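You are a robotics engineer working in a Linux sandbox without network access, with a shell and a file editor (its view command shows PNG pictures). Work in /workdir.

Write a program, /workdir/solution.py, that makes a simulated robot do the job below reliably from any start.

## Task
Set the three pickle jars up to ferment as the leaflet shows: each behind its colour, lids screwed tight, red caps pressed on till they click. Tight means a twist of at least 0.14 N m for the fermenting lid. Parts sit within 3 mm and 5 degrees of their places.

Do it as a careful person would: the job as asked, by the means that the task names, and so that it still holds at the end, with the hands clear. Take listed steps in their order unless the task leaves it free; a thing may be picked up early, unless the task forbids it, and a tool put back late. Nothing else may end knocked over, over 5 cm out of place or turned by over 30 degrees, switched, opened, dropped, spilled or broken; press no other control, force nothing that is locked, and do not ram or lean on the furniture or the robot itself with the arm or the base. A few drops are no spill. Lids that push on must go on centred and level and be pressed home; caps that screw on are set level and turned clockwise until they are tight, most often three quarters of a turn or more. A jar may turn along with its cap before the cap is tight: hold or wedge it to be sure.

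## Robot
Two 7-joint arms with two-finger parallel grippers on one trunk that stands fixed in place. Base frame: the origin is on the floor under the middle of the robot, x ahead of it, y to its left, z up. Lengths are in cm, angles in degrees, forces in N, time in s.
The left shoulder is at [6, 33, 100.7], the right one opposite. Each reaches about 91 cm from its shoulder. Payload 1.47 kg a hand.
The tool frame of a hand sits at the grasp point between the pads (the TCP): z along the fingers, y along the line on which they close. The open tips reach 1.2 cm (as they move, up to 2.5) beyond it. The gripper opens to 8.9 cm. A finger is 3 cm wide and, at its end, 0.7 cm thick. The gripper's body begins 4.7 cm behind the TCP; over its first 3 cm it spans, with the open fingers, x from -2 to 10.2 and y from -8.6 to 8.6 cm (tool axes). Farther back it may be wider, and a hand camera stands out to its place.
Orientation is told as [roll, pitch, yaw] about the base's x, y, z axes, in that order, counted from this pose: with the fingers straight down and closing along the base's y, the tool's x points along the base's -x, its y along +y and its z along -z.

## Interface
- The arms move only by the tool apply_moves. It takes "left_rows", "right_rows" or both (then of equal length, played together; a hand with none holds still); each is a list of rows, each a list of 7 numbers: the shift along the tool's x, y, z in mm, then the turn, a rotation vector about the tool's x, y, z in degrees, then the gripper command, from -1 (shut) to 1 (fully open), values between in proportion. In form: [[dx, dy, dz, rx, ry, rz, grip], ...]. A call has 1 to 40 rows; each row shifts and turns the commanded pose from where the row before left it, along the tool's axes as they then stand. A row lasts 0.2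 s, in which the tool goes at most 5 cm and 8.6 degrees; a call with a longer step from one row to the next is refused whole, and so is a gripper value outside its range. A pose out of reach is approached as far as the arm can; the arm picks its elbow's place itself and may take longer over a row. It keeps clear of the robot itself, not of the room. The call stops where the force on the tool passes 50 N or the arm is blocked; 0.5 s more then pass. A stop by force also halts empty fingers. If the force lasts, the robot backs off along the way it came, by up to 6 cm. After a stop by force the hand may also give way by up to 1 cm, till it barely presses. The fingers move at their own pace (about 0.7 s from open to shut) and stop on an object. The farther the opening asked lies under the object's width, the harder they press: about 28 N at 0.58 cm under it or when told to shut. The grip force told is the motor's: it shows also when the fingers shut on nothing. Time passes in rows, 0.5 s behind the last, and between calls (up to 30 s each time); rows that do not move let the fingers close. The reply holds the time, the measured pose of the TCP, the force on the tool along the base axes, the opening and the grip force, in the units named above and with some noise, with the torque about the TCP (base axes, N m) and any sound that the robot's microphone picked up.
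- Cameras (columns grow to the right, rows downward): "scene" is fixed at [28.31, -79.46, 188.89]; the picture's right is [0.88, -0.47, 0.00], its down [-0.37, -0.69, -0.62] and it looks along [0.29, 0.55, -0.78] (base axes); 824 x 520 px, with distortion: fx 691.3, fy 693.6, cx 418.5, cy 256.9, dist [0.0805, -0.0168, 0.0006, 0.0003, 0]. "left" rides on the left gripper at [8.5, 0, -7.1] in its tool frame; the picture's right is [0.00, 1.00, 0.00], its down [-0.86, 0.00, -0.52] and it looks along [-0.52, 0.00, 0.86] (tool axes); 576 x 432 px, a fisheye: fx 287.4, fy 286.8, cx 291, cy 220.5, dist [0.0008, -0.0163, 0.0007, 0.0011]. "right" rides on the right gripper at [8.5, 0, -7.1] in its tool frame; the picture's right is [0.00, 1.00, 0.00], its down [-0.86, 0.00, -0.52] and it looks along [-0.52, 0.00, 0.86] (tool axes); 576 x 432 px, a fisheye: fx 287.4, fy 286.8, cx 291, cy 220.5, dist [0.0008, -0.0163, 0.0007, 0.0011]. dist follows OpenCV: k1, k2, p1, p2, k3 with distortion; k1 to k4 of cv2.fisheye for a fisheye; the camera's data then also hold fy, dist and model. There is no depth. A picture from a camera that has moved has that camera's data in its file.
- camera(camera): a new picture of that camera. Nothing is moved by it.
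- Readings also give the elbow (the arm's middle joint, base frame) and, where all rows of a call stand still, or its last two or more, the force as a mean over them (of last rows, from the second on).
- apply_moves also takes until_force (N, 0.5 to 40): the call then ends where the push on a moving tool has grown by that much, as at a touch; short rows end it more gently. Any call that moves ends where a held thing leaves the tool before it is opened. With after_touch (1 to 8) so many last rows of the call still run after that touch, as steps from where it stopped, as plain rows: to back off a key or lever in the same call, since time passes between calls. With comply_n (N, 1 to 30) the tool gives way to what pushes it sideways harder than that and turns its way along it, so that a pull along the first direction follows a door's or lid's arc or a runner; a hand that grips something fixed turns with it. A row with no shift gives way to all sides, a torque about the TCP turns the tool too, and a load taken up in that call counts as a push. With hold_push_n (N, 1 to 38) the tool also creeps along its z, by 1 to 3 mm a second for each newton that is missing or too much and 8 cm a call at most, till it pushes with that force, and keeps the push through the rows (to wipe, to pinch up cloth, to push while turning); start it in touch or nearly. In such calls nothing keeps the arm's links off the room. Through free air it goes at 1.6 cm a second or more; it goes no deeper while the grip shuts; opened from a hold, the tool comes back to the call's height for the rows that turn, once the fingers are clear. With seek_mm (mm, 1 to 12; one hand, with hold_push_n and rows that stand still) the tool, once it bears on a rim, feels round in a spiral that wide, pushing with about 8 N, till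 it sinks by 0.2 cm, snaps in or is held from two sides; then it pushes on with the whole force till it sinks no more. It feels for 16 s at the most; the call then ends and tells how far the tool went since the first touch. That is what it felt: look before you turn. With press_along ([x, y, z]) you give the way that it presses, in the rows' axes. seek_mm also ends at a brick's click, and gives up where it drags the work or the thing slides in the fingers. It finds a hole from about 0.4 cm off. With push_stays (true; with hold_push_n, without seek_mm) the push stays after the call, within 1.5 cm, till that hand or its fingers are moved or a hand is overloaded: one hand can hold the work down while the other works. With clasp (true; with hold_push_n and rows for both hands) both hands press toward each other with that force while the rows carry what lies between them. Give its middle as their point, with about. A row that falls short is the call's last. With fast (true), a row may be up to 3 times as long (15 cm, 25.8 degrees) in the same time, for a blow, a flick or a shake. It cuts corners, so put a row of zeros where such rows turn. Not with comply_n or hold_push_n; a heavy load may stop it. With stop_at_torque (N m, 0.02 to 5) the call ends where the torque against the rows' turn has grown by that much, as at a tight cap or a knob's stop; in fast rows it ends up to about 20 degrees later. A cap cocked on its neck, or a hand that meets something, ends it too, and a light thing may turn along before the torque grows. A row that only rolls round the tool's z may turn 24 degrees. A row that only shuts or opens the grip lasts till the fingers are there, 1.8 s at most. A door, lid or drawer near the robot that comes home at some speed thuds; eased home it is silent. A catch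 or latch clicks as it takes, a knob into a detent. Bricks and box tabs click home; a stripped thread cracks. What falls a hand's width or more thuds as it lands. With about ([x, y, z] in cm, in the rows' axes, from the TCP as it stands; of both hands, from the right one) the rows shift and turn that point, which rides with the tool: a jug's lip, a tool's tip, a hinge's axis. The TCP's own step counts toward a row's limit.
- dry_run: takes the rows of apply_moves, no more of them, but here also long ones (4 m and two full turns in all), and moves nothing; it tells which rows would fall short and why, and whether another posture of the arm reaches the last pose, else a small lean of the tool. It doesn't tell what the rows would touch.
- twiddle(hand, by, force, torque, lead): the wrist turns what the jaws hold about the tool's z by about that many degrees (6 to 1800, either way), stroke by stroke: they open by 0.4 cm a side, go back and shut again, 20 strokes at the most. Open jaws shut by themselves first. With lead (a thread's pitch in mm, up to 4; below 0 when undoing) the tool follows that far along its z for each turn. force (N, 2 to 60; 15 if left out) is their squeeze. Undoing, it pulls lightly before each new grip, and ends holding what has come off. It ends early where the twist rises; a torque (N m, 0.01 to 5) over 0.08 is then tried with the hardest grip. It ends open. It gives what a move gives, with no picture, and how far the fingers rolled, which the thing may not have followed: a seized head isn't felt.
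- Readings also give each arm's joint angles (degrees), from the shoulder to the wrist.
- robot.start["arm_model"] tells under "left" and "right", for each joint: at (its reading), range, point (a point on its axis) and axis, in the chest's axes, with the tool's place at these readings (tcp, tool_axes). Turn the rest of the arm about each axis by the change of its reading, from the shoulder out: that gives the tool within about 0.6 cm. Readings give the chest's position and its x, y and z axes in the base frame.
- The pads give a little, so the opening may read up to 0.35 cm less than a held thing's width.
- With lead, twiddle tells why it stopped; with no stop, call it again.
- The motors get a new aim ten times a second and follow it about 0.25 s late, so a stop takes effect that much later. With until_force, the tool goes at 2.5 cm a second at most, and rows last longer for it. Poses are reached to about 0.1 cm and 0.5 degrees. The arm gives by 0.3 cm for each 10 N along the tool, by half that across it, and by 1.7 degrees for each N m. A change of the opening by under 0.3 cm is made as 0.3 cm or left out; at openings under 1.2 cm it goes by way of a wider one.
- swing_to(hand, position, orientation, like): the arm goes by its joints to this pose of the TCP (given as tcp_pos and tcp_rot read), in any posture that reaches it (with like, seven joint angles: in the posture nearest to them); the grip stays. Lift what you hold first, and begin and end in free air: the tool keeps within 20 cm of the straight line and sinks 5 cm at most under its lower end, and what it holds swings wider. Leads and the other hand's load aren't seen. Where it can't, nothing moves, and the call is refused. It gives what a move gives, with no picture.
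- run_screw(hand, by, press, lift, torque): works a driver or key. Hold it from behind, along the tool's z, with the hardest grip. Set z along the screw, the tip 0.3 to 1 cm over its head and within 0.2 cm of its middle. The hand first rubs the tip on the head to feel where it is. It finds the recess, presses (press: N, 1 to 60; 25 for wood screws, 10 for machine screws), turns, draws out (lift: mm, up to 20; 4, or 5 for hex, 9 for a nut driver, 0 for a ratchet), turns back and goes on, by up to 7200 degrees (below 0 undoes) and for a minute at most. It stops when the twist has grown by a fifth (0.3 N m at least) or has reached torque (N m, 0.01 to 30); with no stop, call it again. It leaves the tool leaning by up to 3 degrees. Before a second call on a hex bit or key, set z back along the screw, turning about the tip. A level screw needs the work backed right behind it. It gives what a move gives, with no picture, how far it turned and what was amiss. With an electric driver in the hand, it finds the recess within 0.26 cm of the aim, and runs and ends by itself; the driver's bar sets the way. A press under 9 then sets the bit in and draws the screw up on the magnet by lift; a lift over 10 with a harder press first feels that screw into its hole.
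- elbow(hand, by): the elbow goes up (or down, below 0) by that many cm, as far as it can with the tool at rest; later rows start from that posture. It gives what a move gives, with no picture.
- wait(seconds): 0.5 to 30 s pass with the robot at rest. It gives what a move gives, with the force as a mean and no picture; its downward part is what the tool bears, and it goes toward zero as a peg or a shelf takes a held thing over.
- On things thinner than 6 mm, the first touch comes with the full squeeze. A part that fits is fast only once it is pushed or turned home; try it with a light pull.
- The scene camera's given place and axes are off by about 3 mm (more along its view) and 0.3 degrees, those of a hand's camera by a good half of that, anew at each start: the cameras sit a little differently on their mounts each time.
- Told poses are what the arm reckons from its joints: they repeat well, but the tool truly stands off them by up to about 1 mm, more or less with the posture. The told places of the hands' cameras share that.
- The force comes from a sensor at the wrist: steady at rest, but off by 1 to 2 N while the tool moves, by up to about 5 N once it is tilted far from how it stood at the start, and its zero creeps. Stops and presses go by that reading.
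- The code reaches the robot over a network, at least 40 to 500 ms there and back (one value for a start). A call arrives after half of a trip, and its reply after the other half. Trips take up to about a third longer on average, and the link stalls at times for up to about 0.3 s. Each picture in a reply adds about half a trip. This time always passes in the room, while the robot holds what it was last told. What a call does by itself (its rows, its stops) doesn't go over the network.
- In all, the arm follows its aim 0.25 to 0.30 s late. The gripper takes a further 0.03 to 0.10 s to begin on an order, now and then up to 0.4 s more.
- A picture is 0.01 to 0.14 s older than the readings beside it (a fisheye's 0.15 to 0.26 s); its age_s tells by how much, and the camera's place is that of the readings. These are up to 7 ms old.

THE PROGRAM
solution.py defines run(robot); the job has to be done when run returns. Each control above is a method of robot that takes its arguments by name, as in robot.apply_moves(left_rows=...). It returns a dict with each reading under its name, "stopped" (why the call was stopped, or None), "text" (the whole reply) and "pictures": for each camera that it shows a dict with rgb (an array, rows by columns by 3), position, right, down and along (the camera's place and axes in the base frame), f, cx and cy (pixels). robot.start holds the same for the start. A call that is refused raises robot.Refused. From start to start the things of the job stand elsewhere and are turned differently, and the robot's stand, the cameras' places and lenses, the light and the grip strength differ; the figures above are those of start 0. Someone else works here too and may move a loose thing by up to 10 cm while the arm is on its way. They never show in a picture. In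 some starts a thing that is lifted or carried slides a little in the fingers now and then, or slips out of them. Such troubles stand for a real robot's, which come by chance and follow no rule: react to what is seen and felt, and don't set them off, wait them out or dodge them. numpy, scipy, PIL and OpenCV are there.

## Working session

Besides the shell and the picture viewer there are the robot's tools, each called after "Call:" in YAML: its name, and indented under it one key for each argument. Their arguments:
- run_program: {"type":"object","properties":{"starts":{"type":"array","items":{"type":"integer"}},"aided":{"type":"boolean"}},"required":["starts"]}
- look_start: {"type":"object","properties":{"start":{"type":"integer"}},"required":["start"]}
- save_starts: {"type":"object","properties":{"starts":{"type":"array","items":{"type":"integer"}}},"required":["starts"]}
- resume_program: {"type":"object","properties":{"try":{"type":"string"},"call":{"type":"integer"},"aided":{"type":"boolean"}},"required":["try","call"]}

Start 0 reads:
time: 0.0
left_tcp_pos: [43.86, 14.79, 104.86]
left_tcp_rot: [0.1, -0.1, -0.1]
left_contact_force: [0.0, 0.0, 0.0]
left_ft_torque: [0.0, 0.0, 0.0]
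left_width: 8.88
left_grasp_force: 0.1
left_joint angles: [40.4, -11.8, -13.1, 115.8, -2.9, 75.7, -151.9]
left_elbow: [6.01, 34.6, 130.4]
right_tcp_pos: [47.11, -31.42, 99.09]
right_tcp_rot: [0.0, 0.0, 0.1]
right_contact_force: [0.0, 0.0, 0.0]
right_ft_torque: [0.0, 0.0, 0.0]
right_width: 8.88
right_grasp_force: 0.1
right_joint angles: [75.9, -30.6, -62.5, 124.2, -28.2, 73.2, -154.2]
right_elbow: [7.42, -46.6, 127.1]
chest position: [-0.0, -0.01, 100.71]
chest axes: [[1.0, 0.0004, 0.0], [-0.0004, 1.0, 0.0], [0.0, 0.0, 1.0]]
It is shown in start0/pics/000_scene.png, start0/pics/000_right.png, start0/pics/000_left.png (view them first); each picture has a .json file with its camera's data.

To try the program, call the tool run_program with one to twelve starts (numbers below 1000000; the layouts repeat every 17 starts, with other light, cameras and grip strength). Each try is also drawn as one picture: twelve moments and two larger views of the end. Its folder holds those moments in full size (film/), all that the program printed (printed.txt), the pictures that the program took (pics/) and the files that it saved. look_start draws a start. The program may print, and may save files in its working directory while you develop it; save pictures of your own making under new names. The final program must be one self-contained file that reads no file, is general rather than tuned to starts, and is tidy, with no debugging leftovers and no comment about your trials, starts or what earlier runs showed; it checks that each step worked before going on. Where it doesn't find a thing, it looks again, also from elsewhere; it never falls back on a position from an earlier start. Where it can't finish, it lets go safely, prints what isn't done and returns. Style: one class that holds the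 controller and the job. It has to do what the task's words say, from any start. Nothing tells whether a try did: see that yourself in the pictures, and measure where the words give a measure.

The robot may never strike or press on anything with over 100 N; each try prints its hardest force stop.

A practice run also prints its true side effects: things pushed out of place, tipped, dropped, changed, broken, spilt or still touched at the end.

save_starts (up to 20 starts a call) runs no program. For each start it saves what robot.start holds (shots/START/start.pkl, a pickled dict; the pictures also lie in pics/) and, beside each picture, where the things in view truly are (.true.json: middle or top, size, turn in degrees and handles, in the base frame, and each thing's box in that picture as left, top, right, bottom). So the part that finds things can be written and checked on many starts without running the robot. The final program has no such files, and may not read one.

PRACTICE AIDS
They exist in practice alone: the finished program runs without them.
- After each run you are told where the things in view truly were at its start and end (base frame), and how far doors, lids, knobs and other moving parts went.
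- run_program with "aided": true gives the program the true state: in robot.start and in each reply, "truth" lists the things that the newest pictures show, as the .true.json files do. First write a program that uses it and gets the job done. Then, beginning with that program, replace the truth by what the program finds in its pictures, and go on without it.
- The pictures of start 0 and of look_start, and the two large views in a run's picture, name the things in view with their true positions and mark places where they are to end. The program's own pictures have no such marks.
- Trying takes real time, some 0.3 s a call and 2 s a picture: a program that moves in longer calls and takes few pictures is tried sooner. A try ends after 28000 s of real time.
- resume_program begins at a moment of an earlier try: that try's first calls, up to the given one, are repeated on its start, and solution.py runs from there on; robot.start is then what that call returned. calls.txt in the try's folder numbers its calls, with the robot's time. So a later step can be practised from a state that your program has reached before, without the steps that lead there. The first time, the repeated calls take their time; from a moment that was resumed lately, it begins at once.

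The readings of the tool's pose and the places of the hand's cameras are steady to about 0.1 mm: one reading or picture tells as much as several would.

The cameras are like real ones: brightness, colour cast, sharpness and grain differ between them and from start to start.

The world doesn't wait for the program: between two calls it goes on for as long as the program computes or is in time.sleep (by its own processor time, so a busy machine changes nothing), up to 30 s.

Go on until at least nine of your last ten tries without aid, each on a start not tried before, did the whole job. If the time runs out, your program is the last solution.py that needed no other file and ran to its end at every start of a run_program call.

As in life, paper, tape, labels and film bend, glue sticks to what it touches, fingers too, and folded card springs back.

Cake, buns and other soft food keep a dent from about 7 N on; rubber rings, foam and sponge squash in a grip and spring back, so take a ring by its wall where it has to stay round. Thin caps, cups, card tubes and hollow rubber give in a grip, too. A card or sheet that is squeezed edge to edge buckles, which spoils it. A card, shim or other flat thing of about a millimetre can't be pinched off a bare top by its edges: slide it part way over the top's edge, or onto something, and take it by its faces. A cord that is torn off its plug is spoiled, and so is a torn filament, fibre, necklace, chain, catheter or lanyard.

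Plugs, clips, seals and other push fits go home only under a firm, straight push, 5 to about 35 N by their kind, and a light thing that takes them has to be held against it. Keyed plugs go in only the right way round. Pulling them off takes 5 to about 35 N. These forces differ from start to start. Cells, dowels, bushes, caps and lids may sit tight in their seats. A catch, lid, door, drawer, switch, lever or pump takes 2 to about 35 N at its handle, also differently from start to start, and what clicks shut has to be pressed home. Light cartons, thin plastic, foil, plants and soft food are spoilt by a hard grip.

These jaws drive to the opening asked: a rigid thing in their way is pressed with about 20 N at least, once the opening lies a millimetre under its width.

```bash
cd /workdir; ls -laR . | head -50; cat start0/pics/*.json; nproc; free -g; python3 -c "import cv2, scipy, numpy; print(cv2.__version__, scipy.__version__, numpy.__version__)"
```

```text
.:
total 16
drwxr-xr-x  4 agent agent 4096 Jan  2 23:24 .
drwxr-xr-x 22 root  root  4096 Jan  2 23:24 ..
drwxr-xr-x  2 agent agent 4096 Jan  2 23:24 pics
drwxr-xr-x  3 agent agent 4096 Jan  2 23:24 start0

./pics:
total 8
drwxr-xr-x 2 agent agent 4096 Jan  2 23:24 .
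drwxr-xr-x 4 agent agent 4096 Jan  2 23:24 ..

./start0:
total 12
drwxr-xr-x 3 agent agent 4096 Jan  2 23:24 .
drwxr-xr-x 4 agent agent 4096 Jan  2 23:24 ..
drwxr-xr-x 2 agent agent 4096 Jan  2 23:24 pics

./start0/pics:
total 1336
drwxr-xr-x 2 agent agent   4096 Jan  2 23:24 .
drwxr-xr-x 3 agent agent   4096 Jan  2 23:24 ..
-rw-r--r-- 1 agent agent    269 Jan  1  1970 000_left.json
-rw-r--r-- 1 agent agent 311429 Jan  1  1970 000_left.png
-rw-r--r-- 1 agent agent    265 Jan  1  1970 000_right.json
-rw-r--r-- 1 agent agent 386811 Jan  1  1970 000_right.png
-rw-r--r-- 1 agent agent    275 Jan  1  1970 000_scene.json
-rw-r--r-- 1 agent agent 641824 Jan  1  1970 000_scene.png
{"position": [35.32, 14.84, 112.03], "right": [0.0025, 1.0, 0.0029], "down": [0.8551, -0.0035, 0.5185], "along": [0.5185, 0.0012, -0.8551], "f": 287.4, "cx": 291.0, "cy": 220.5, "fy": 286.8, "dist": [0.0008, -0.0163, 0.0007, 0.0011], "model": "fisheye", "age_s": 0.184}{"position": [38.62, -31.45, 105.97], "right": [-0.0009, 1.0, 0.0007], "down": [0.856, 0.0005, 0.517], "along": [0.517, 0.001, -0.856], "f": 287.4, "cx": 291.0, "cy": 220.5, "fy": 286.8, "dist": [0.0008, -0.0163, 0.0007, 0.0011], "model": "fisheye", "age_s": 0.176}{"position": [28.31, -79.46, 188.89], "right": [0.8841, -0.4674, 0.0], "down": [-0.3654, -0.6913, -0.6234], "along": [0.2913, 0.5511, -0.7819], "f": 691.3, "cx": 418.5, "cy": 256.9, "fy": 693.6, "dist": [0.0805, -0.0168, 0.0006, 0.0003, 0], "model": "radial", "age_s": 0.025}2
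               total        used        free      shared  buff/cache   available
Mem:               3           0           3           0           0           3
Swap:              0           0           0
4.12.0 1.16.1 2.3.5
```

View /workdir/start0/pics/000_scene.png

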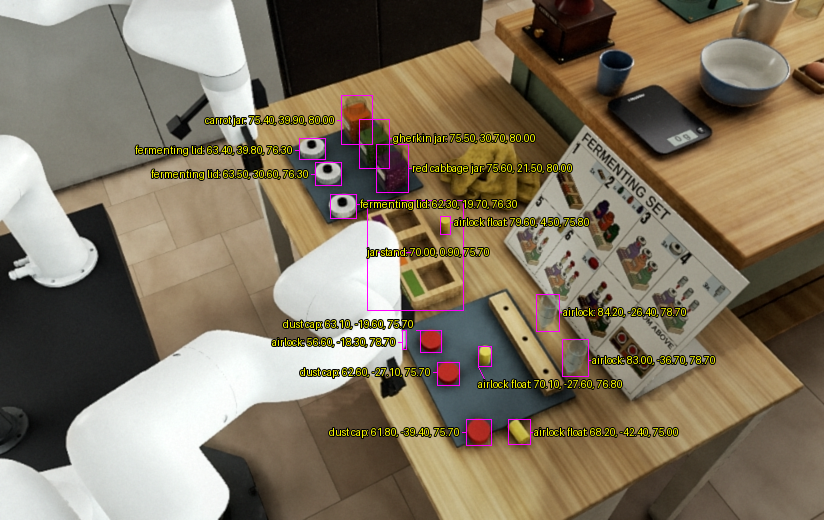

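View /workdir/start0/pics/000_right.png

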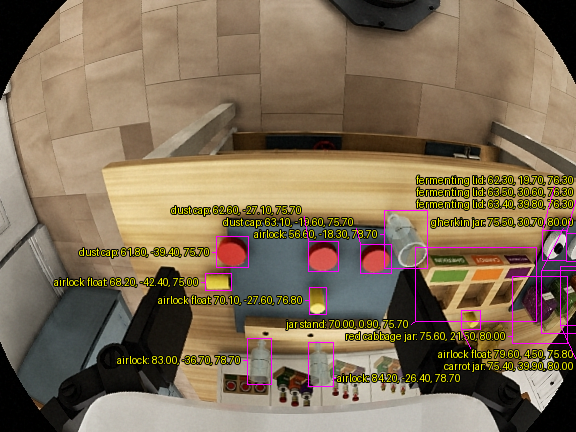

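View /workdir/start0/pics/000_left.png

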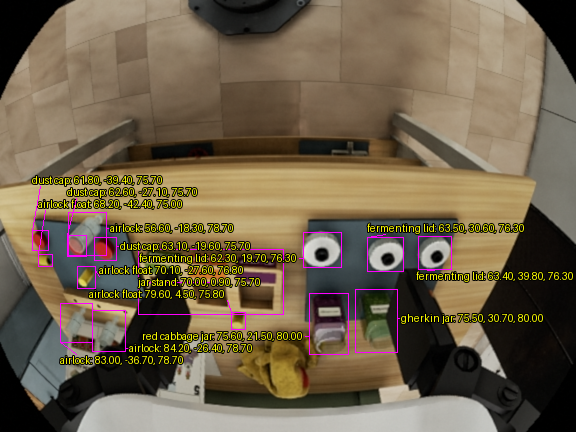

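Call:
save_starts:
  starts: [0,1,2,3,4,5,6,7,8,9,10,11,12,13,14,15,16]

```text
shots/0: start.pkl, pics/000_scene.true.json, pics/000_right.true.json, pics/000_left.true.json
shots/1: start.pkl, pics/000_scene.true.json, pics/000_right.true.json, pics/000_left.true.json
shots/2: start.pkl, pics/000_scene.true.json, pics/000_right.true.json, pics/000_left.true.json
shots/3: start.pkl, pics/000_scene.true.json, pics/000_right.true.json, pics/000_left.true.json
shots/4: start.pkl, pics/000_scene.true.json, pics/000_right.true.json, pics/000_left.true.json
shots/5: start.pkl, pics/000_scene.true.json, pics/000_right.true.json, pics/000_left.true.json
shots/6: start.pkl, pics/000_scene.true.json, pics/000_right.true.json, pics/000_left.true.json
shots/7: start.pkl, pics/000_scene.true.json, pics/000_right.true.json, pics/000_left.true.json
shots/8: start.pkl, pics/000_scene.true.json, pics/000_right.true.json, pics/000_left.true.json
shots/9: start.pkl, pics/000_scene.true.json, pics/000_right.true.json, pics/000_left.true.json
shots/10: start.pkl, pics/000_scene.true.json, pics/000_right.true.json, pics/000_left.true.json
shots/11: start.pkl, pics/000_scene.true.json, pics/000_right.true.json, pics/000_left.true.json
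shots/12: start.pkl, pics/000_scene.true.json, pics/000_right.true.json, pics/000_left.true.json
shots/13: start.pkl, pics/000_scene.true.json, pics/000_right.true.json, pics/000_left.true.json
shots/14: start.pkl, pics/000_scene.true.json, pics/000_right.true.json, pics/000_left.true.json
shots/15: start.pkl, pics/000_scene.true.json, pics/000_right.true.json, pics/000_left.true.json
shots/16: start.pkl, pics/000_scene.true.json, pics/000_right.true.json, pics/000_left.true.json
```

```bash
cd /workdir; ls -R shots/0; cat shots/0/pics/000_scene.true.json; echo; python3 -c "
import pickle
d=pickle.load(open('shots/0/start.pkl','rb'))
for k,v in d.items():
    if k=='pictures':
        for c,p in v.items():
            print(c,{a:(b if a!='rgb' else b.shape) for a,b in p.items()})
    else: print(k,repr(v))
"
```

```text
shots/0:
pics
start.pkl

shots/0/pics:
000_left.json
000_left.png
000_left.true.json
000_right.json
000_right.png
000_right.true.json
000_scene.json
000_scene.png
000_scene.true.json
{"time_s": 0.0, "things": [{"name": "jar stand", "centre": [70.0, 0.9, 75.7], "size": [25.0, 11.0, 3.4], "yaw": -93.0, "tilt": 0, "foot_top_z": [74.0, 77.4], "box": [367, 200, 463, 310]}, {"name": "red cabbage jar", "centre": [75.6, 21.5, 80.0], "size": [5.8, 5.8, 10.0], "yaw": -89.0, "tilt": 0, "foot_top_z": [75.0, 85.0], "box": [376, 144, 408, 192]}, {"name": "airlock", "centre": [56.6, -18.3, 78.7], "size": [3.4, 3.4, 9.4], "yaw": -41.0, "tilt": 0, "foot_top_z": [74.0, 83.4], "box": [402, 330, 406, 349]}, {"name": "airlock float", "centre": [79.6, 4.5, 75.8], "size": [2.2, 2.2, 3.6], "yaw": -83.0, "tilt": 0, "foot_top_z": [74.0, 77.6], "box": [440, 216, 450, 234]}, {"name": "carrot jar", "centre": [75.4, 39.9, 80.0], "size": [5.8, 5.8, 10.0], "yaw": -89.0, "tilt": 0, "foot_top_z":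 [75.0, 85.0], "box": [341, 95, 372, 144]}, {"name": "airlock", "centre": [84.2, -26.4, 78.7], "size": [3.4, 3.4, 9.4], "yaw": 172.0, "tilt": 0, "foot_top_z": [74.0, 83.4], "box": [536, 294, 559, 331]}, {"name": "airlock float", "centre": [70.1, -27.6, 76.8], "size": [2.2, 2.2, 3.6], "yaw": -94.0, "tilt": 0, "foot_top_z": [75.0, 78.6], "box": [478, 346, 491, 366]}, {"name": "gherkin jar", "centre": [75.5, 30.7, 80.0], "size": [5.8, 5.8, 10.0], "yaw": -89.0, "tilt": 0, "foot_top_z": [75.0, 85.0], "box": [359, 119, 389, 168]}, {"name": "airlock", "centre": [83.0, -36.7, 78.7], "size": [3.4, 3.4, 9.4], "yaw": -30.0, "tilt": 0, "foot_top_z": [74.0, 83.4], "box": [562, 339, 588, 376]}, {"name": "airlock float", "centre": [68.2, -42.4, 75.0], "size": [2.2, 2.2, 3.6], "yaw": -178.0, "tilt": 90, "foot_top_z": [73.6, 76.5], "box": [508, 419, 530, 444]}, {"name": "fermenting lid", "centre": [63.4, 39.8, 76.3], "size": [5.8, 5.8, 2.7], "yaw": -89.0, "tilt": 0, "foot_top_z": [75.0, 77.7], "box": [299, 138, 325, 159]}, {"name": "dust cap", "centre": [63.1, -19.6, 75.7], "size": [4.0, 4.0, 1.5], "yaw": -94.0, "tilt": 0, "foot_top_z": [75.0, 76.5], "box": [420, 330, 441, 352]}, {"name": "fermenting lid", "centre": [63.5, 30.6, 76.3], "size": [5.8, 5.8, 2.7], "yaw": -89.0, "tilt": 0, "foot_top_z": [75.0, 77.7], "box": [315, 162, 341, 185]}, {"name": "dust cap", "centre": [62.6, -27.1, 75.7], "size": [4.0, 4.0, 1.5], "yaw": -94.0, "tilt": 0, "foot_top_z": [75.0, 76.5], "box": [437, 362, 459, 385]}, {"name": "fermenting lid", "centre": [62.3, 19.7, 76.3], "size": [5.8, 5.8, 2.7], "yaw": -163.0, "tilt": 0, "foot_top_z": [75.0, 77.7], "box": [330, 194, 356, 218]}, {"name": "dust cap", "centre": [61.8, -39.4, 75.7], "size": [4.0, 4.0, 1.5], "yaw": -78.0, "tilt": 0, "foot_top_z": [75.0, 76.5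], "box": [466, 419, 491, 445]}]}
stopped None
text 'time: 0.0\nleft_tcp_pos: [43.86, 14.79, 104.86]\nleft_tcp_rot: [0.1, -0.1, -0.1]\nleft_contact_force: [0.0, 0.0, 0.0]\nleft_ft_torque: [0.0, 0.0, 0.0]\nleft_width: 8.88\nleft_grasp_force: 0.1\nleft_joint angles: [40.4, -11.8, -13.1, 115.8, -2.9, 75.7, -151.9]\nleft_elbow: [6.01, 34.6, 130.4]\nright_tcp_pos: [47.11, -31.42, 99.09]\nright_tcp_rot: [0.0, 0.0, 0.1]\nright_contact_force: [0.0, 0.0, 0.0]\nright_ft_torque: [0.0, 0.0, 0.0]\nright_width: 8.88\nright_grasp_force: 0.1\nright_joint angles: [75.9, -30.6, -62.5, 124.2, -28.2, 73.2, -154.2]\nright_elbow: [7.42, -46.6, 127.1]\nchest position: [-0.0, -0.01, 100.71]\nchest axes: [[1.0, 0.0004, 0.0], [-0.0004, 1.0, 0.0], [0.0, 0.0, 1.0]]'
time 0.0
left_tcp_pos [43.86, 14.79, 104.86]
left_tcp_rot [0.1, -0.1, -0.1]
left_contact_force [0.0, 0.0, 0.0]
left_ft_torque [0.0, 0.0, 0.0]
left_width 8.88
left_grasp_force 0.1
left_joint angles [40.4, -11.8, -13.1, 115.8, -2.9, 75.7, -151.9]
left_elbow [6.01, 34.6, 130.4]
right_tcp_pos [47.11, -31.42, 99.09]
right_tcp_rot [0.0, 0.0, 0.1]
right_contact_force [0.0, 0.0, 0.0]
right_ft_torque [0.0, 0.0, 0.0]
right_width 8.88
right_grasp_force 0.1
right_joint angles [75.9, -30.6, -62.5, 124.2, -28.2, 73.2, -154.2]
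right_elbow [7.42, -46.6, 127.1]
chest position [-0.0, -0.01, 100.71]
chest axes [[1.0, 0.0004, 0.0], [-0.0004, 1.0, 0.0], [0.0, 0.0, 1.0]]
scene {'position': array([ 28.31, -79.46, 188.89]), 'right': array([ 0.8841, -0.4674,  0.    ]), 'down': array([-0.3654, -0.6913, -0.6234]), 'along': array([ 0.2913,  0.5511, -0.7819]), 'f': 691.3, 'cx': 418.5, 'cy': 256.9, 'fy': 693.6, 'dist': array([ 0.0805, -0.0168,  0.0006,  0.0003,  0.    ]), 'model': 'radial', 'age_s': 0.025, 'rgb': (520, 824, 3)}
right {'position': array([ 38.62, -31.45, 105.97]), 'right': array([-9.e-04,  1.e+00,  7.e-04]), 'down': array([8.56e-01, 5.00e-04, 5.17e-01]), 'along': array([ 0.517,  0.001, -0.856]), 'f': 287.4, 'cx': 291.0, 'cy': 220.5, 'fy': 286.8, 'dist': array([ 0.0008, -0.0163,  0.0007,  0.0011]), 'model': 'fisheye', 'age_s': 0.176, 'rgb': (432, 576, 3)}
left {'position': array([ 35.32,  14.84, 112.03]), 'right': array([0.0025, 1.    , 0.0029]), 'down': array([ 0.8551, -0.0035,  0.5185]), 'along': array([ 0.5185,  0.0012, -0.8551]), 'f': 287.4, 'cx': 291.0, 'cy': 220.5, 'fy': 286.8, 'dist': array([ 0.0008, -0.0163,  0.0007,  0.0011]), 'model': 'fisheye', 'age_s': 0.184, 'rgb': (432, 576, 3)}
arm_model {'left': {'at': [40.37, -11.84, -13.14, 115.77, -2.9, 75.73, -151.94], 'range': [[-175.0, 175.0], [-116.0, 118.0], [-175.0, 175.0], [-3.0, 181.0], [-175.0, 175.0], [-95.0, 178.0], [-175.0, 175.0]], 'point': [[6.0, 33.0, 0.0], [6.0, 33.0, 0.0], [1.42, 36.89, 28.68], [6.0, 34.56, 29.73], [37.12, 18.32, 28.82], [37.12, 18.32, 28.82], [43.84, 14.74, 19.13]], 'axis': [[0.0, 0.0, -1.0], [0.6477, 0.7619, 0.0], [0.1563, -0.1329, -0.9787], [0.4612, 0.8861, -0.0467], [-0.8545, 0.4577, 0.2455], [0.4727, 0.8812, 0.0023], [-0.0019, -0.0016, 1.0]], 'slides': [False, False, False, False, False, False, False], 'tcp':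 [43.87, 14.76, 4.15], 'tool_axes': [[-1.0, 0.0026, -0.0019], [0.0026, 1.0, 0.0016], [0.0019, 0.0016, -1.0]]}, 'right': {'at': [75.87, -30.63, -62.53, 124.23, -28.22, 73.17, -154.19], 'range': [[-175.0, 175.0], [-116.0, 118.0], [-175.0, 175.0], [-3.0, 181.0], [-175.0, 175.0], [-95.0, 178.0], [-175.0, 175.0]], 'point': [[6.0, -33.0, 0.0], [6.0, -33.0, 0.0], [2.36, -47.48, 25.21], [7.38, -46.59, 26.45], [40.26, -34.74, 23.06], [40.26, -34.74, 23.06], [47.1, -31.43, 13.36]], 'axis': [[0.0, 0.0, 1.0], [-0.9698, 0.2441, 0.0], [-0.1244, -0.4941, 0.8605], [-0.261, 0.853, 0.452], [0.8614, 0.4171, -0.2898], [-0.436, 0.9, -0.0006], [0.0, -0.0007, -1.0]], 'slides': [False, False, False, False, False, False, False], 'tcp': [47.1, -31.44, -1.62], 'tool_axes': [[-1.0, -0.0006, 0.0], [-0.0006, 1.0, -0.0007], [0.0, -0.0007, -1.0]]}}
```

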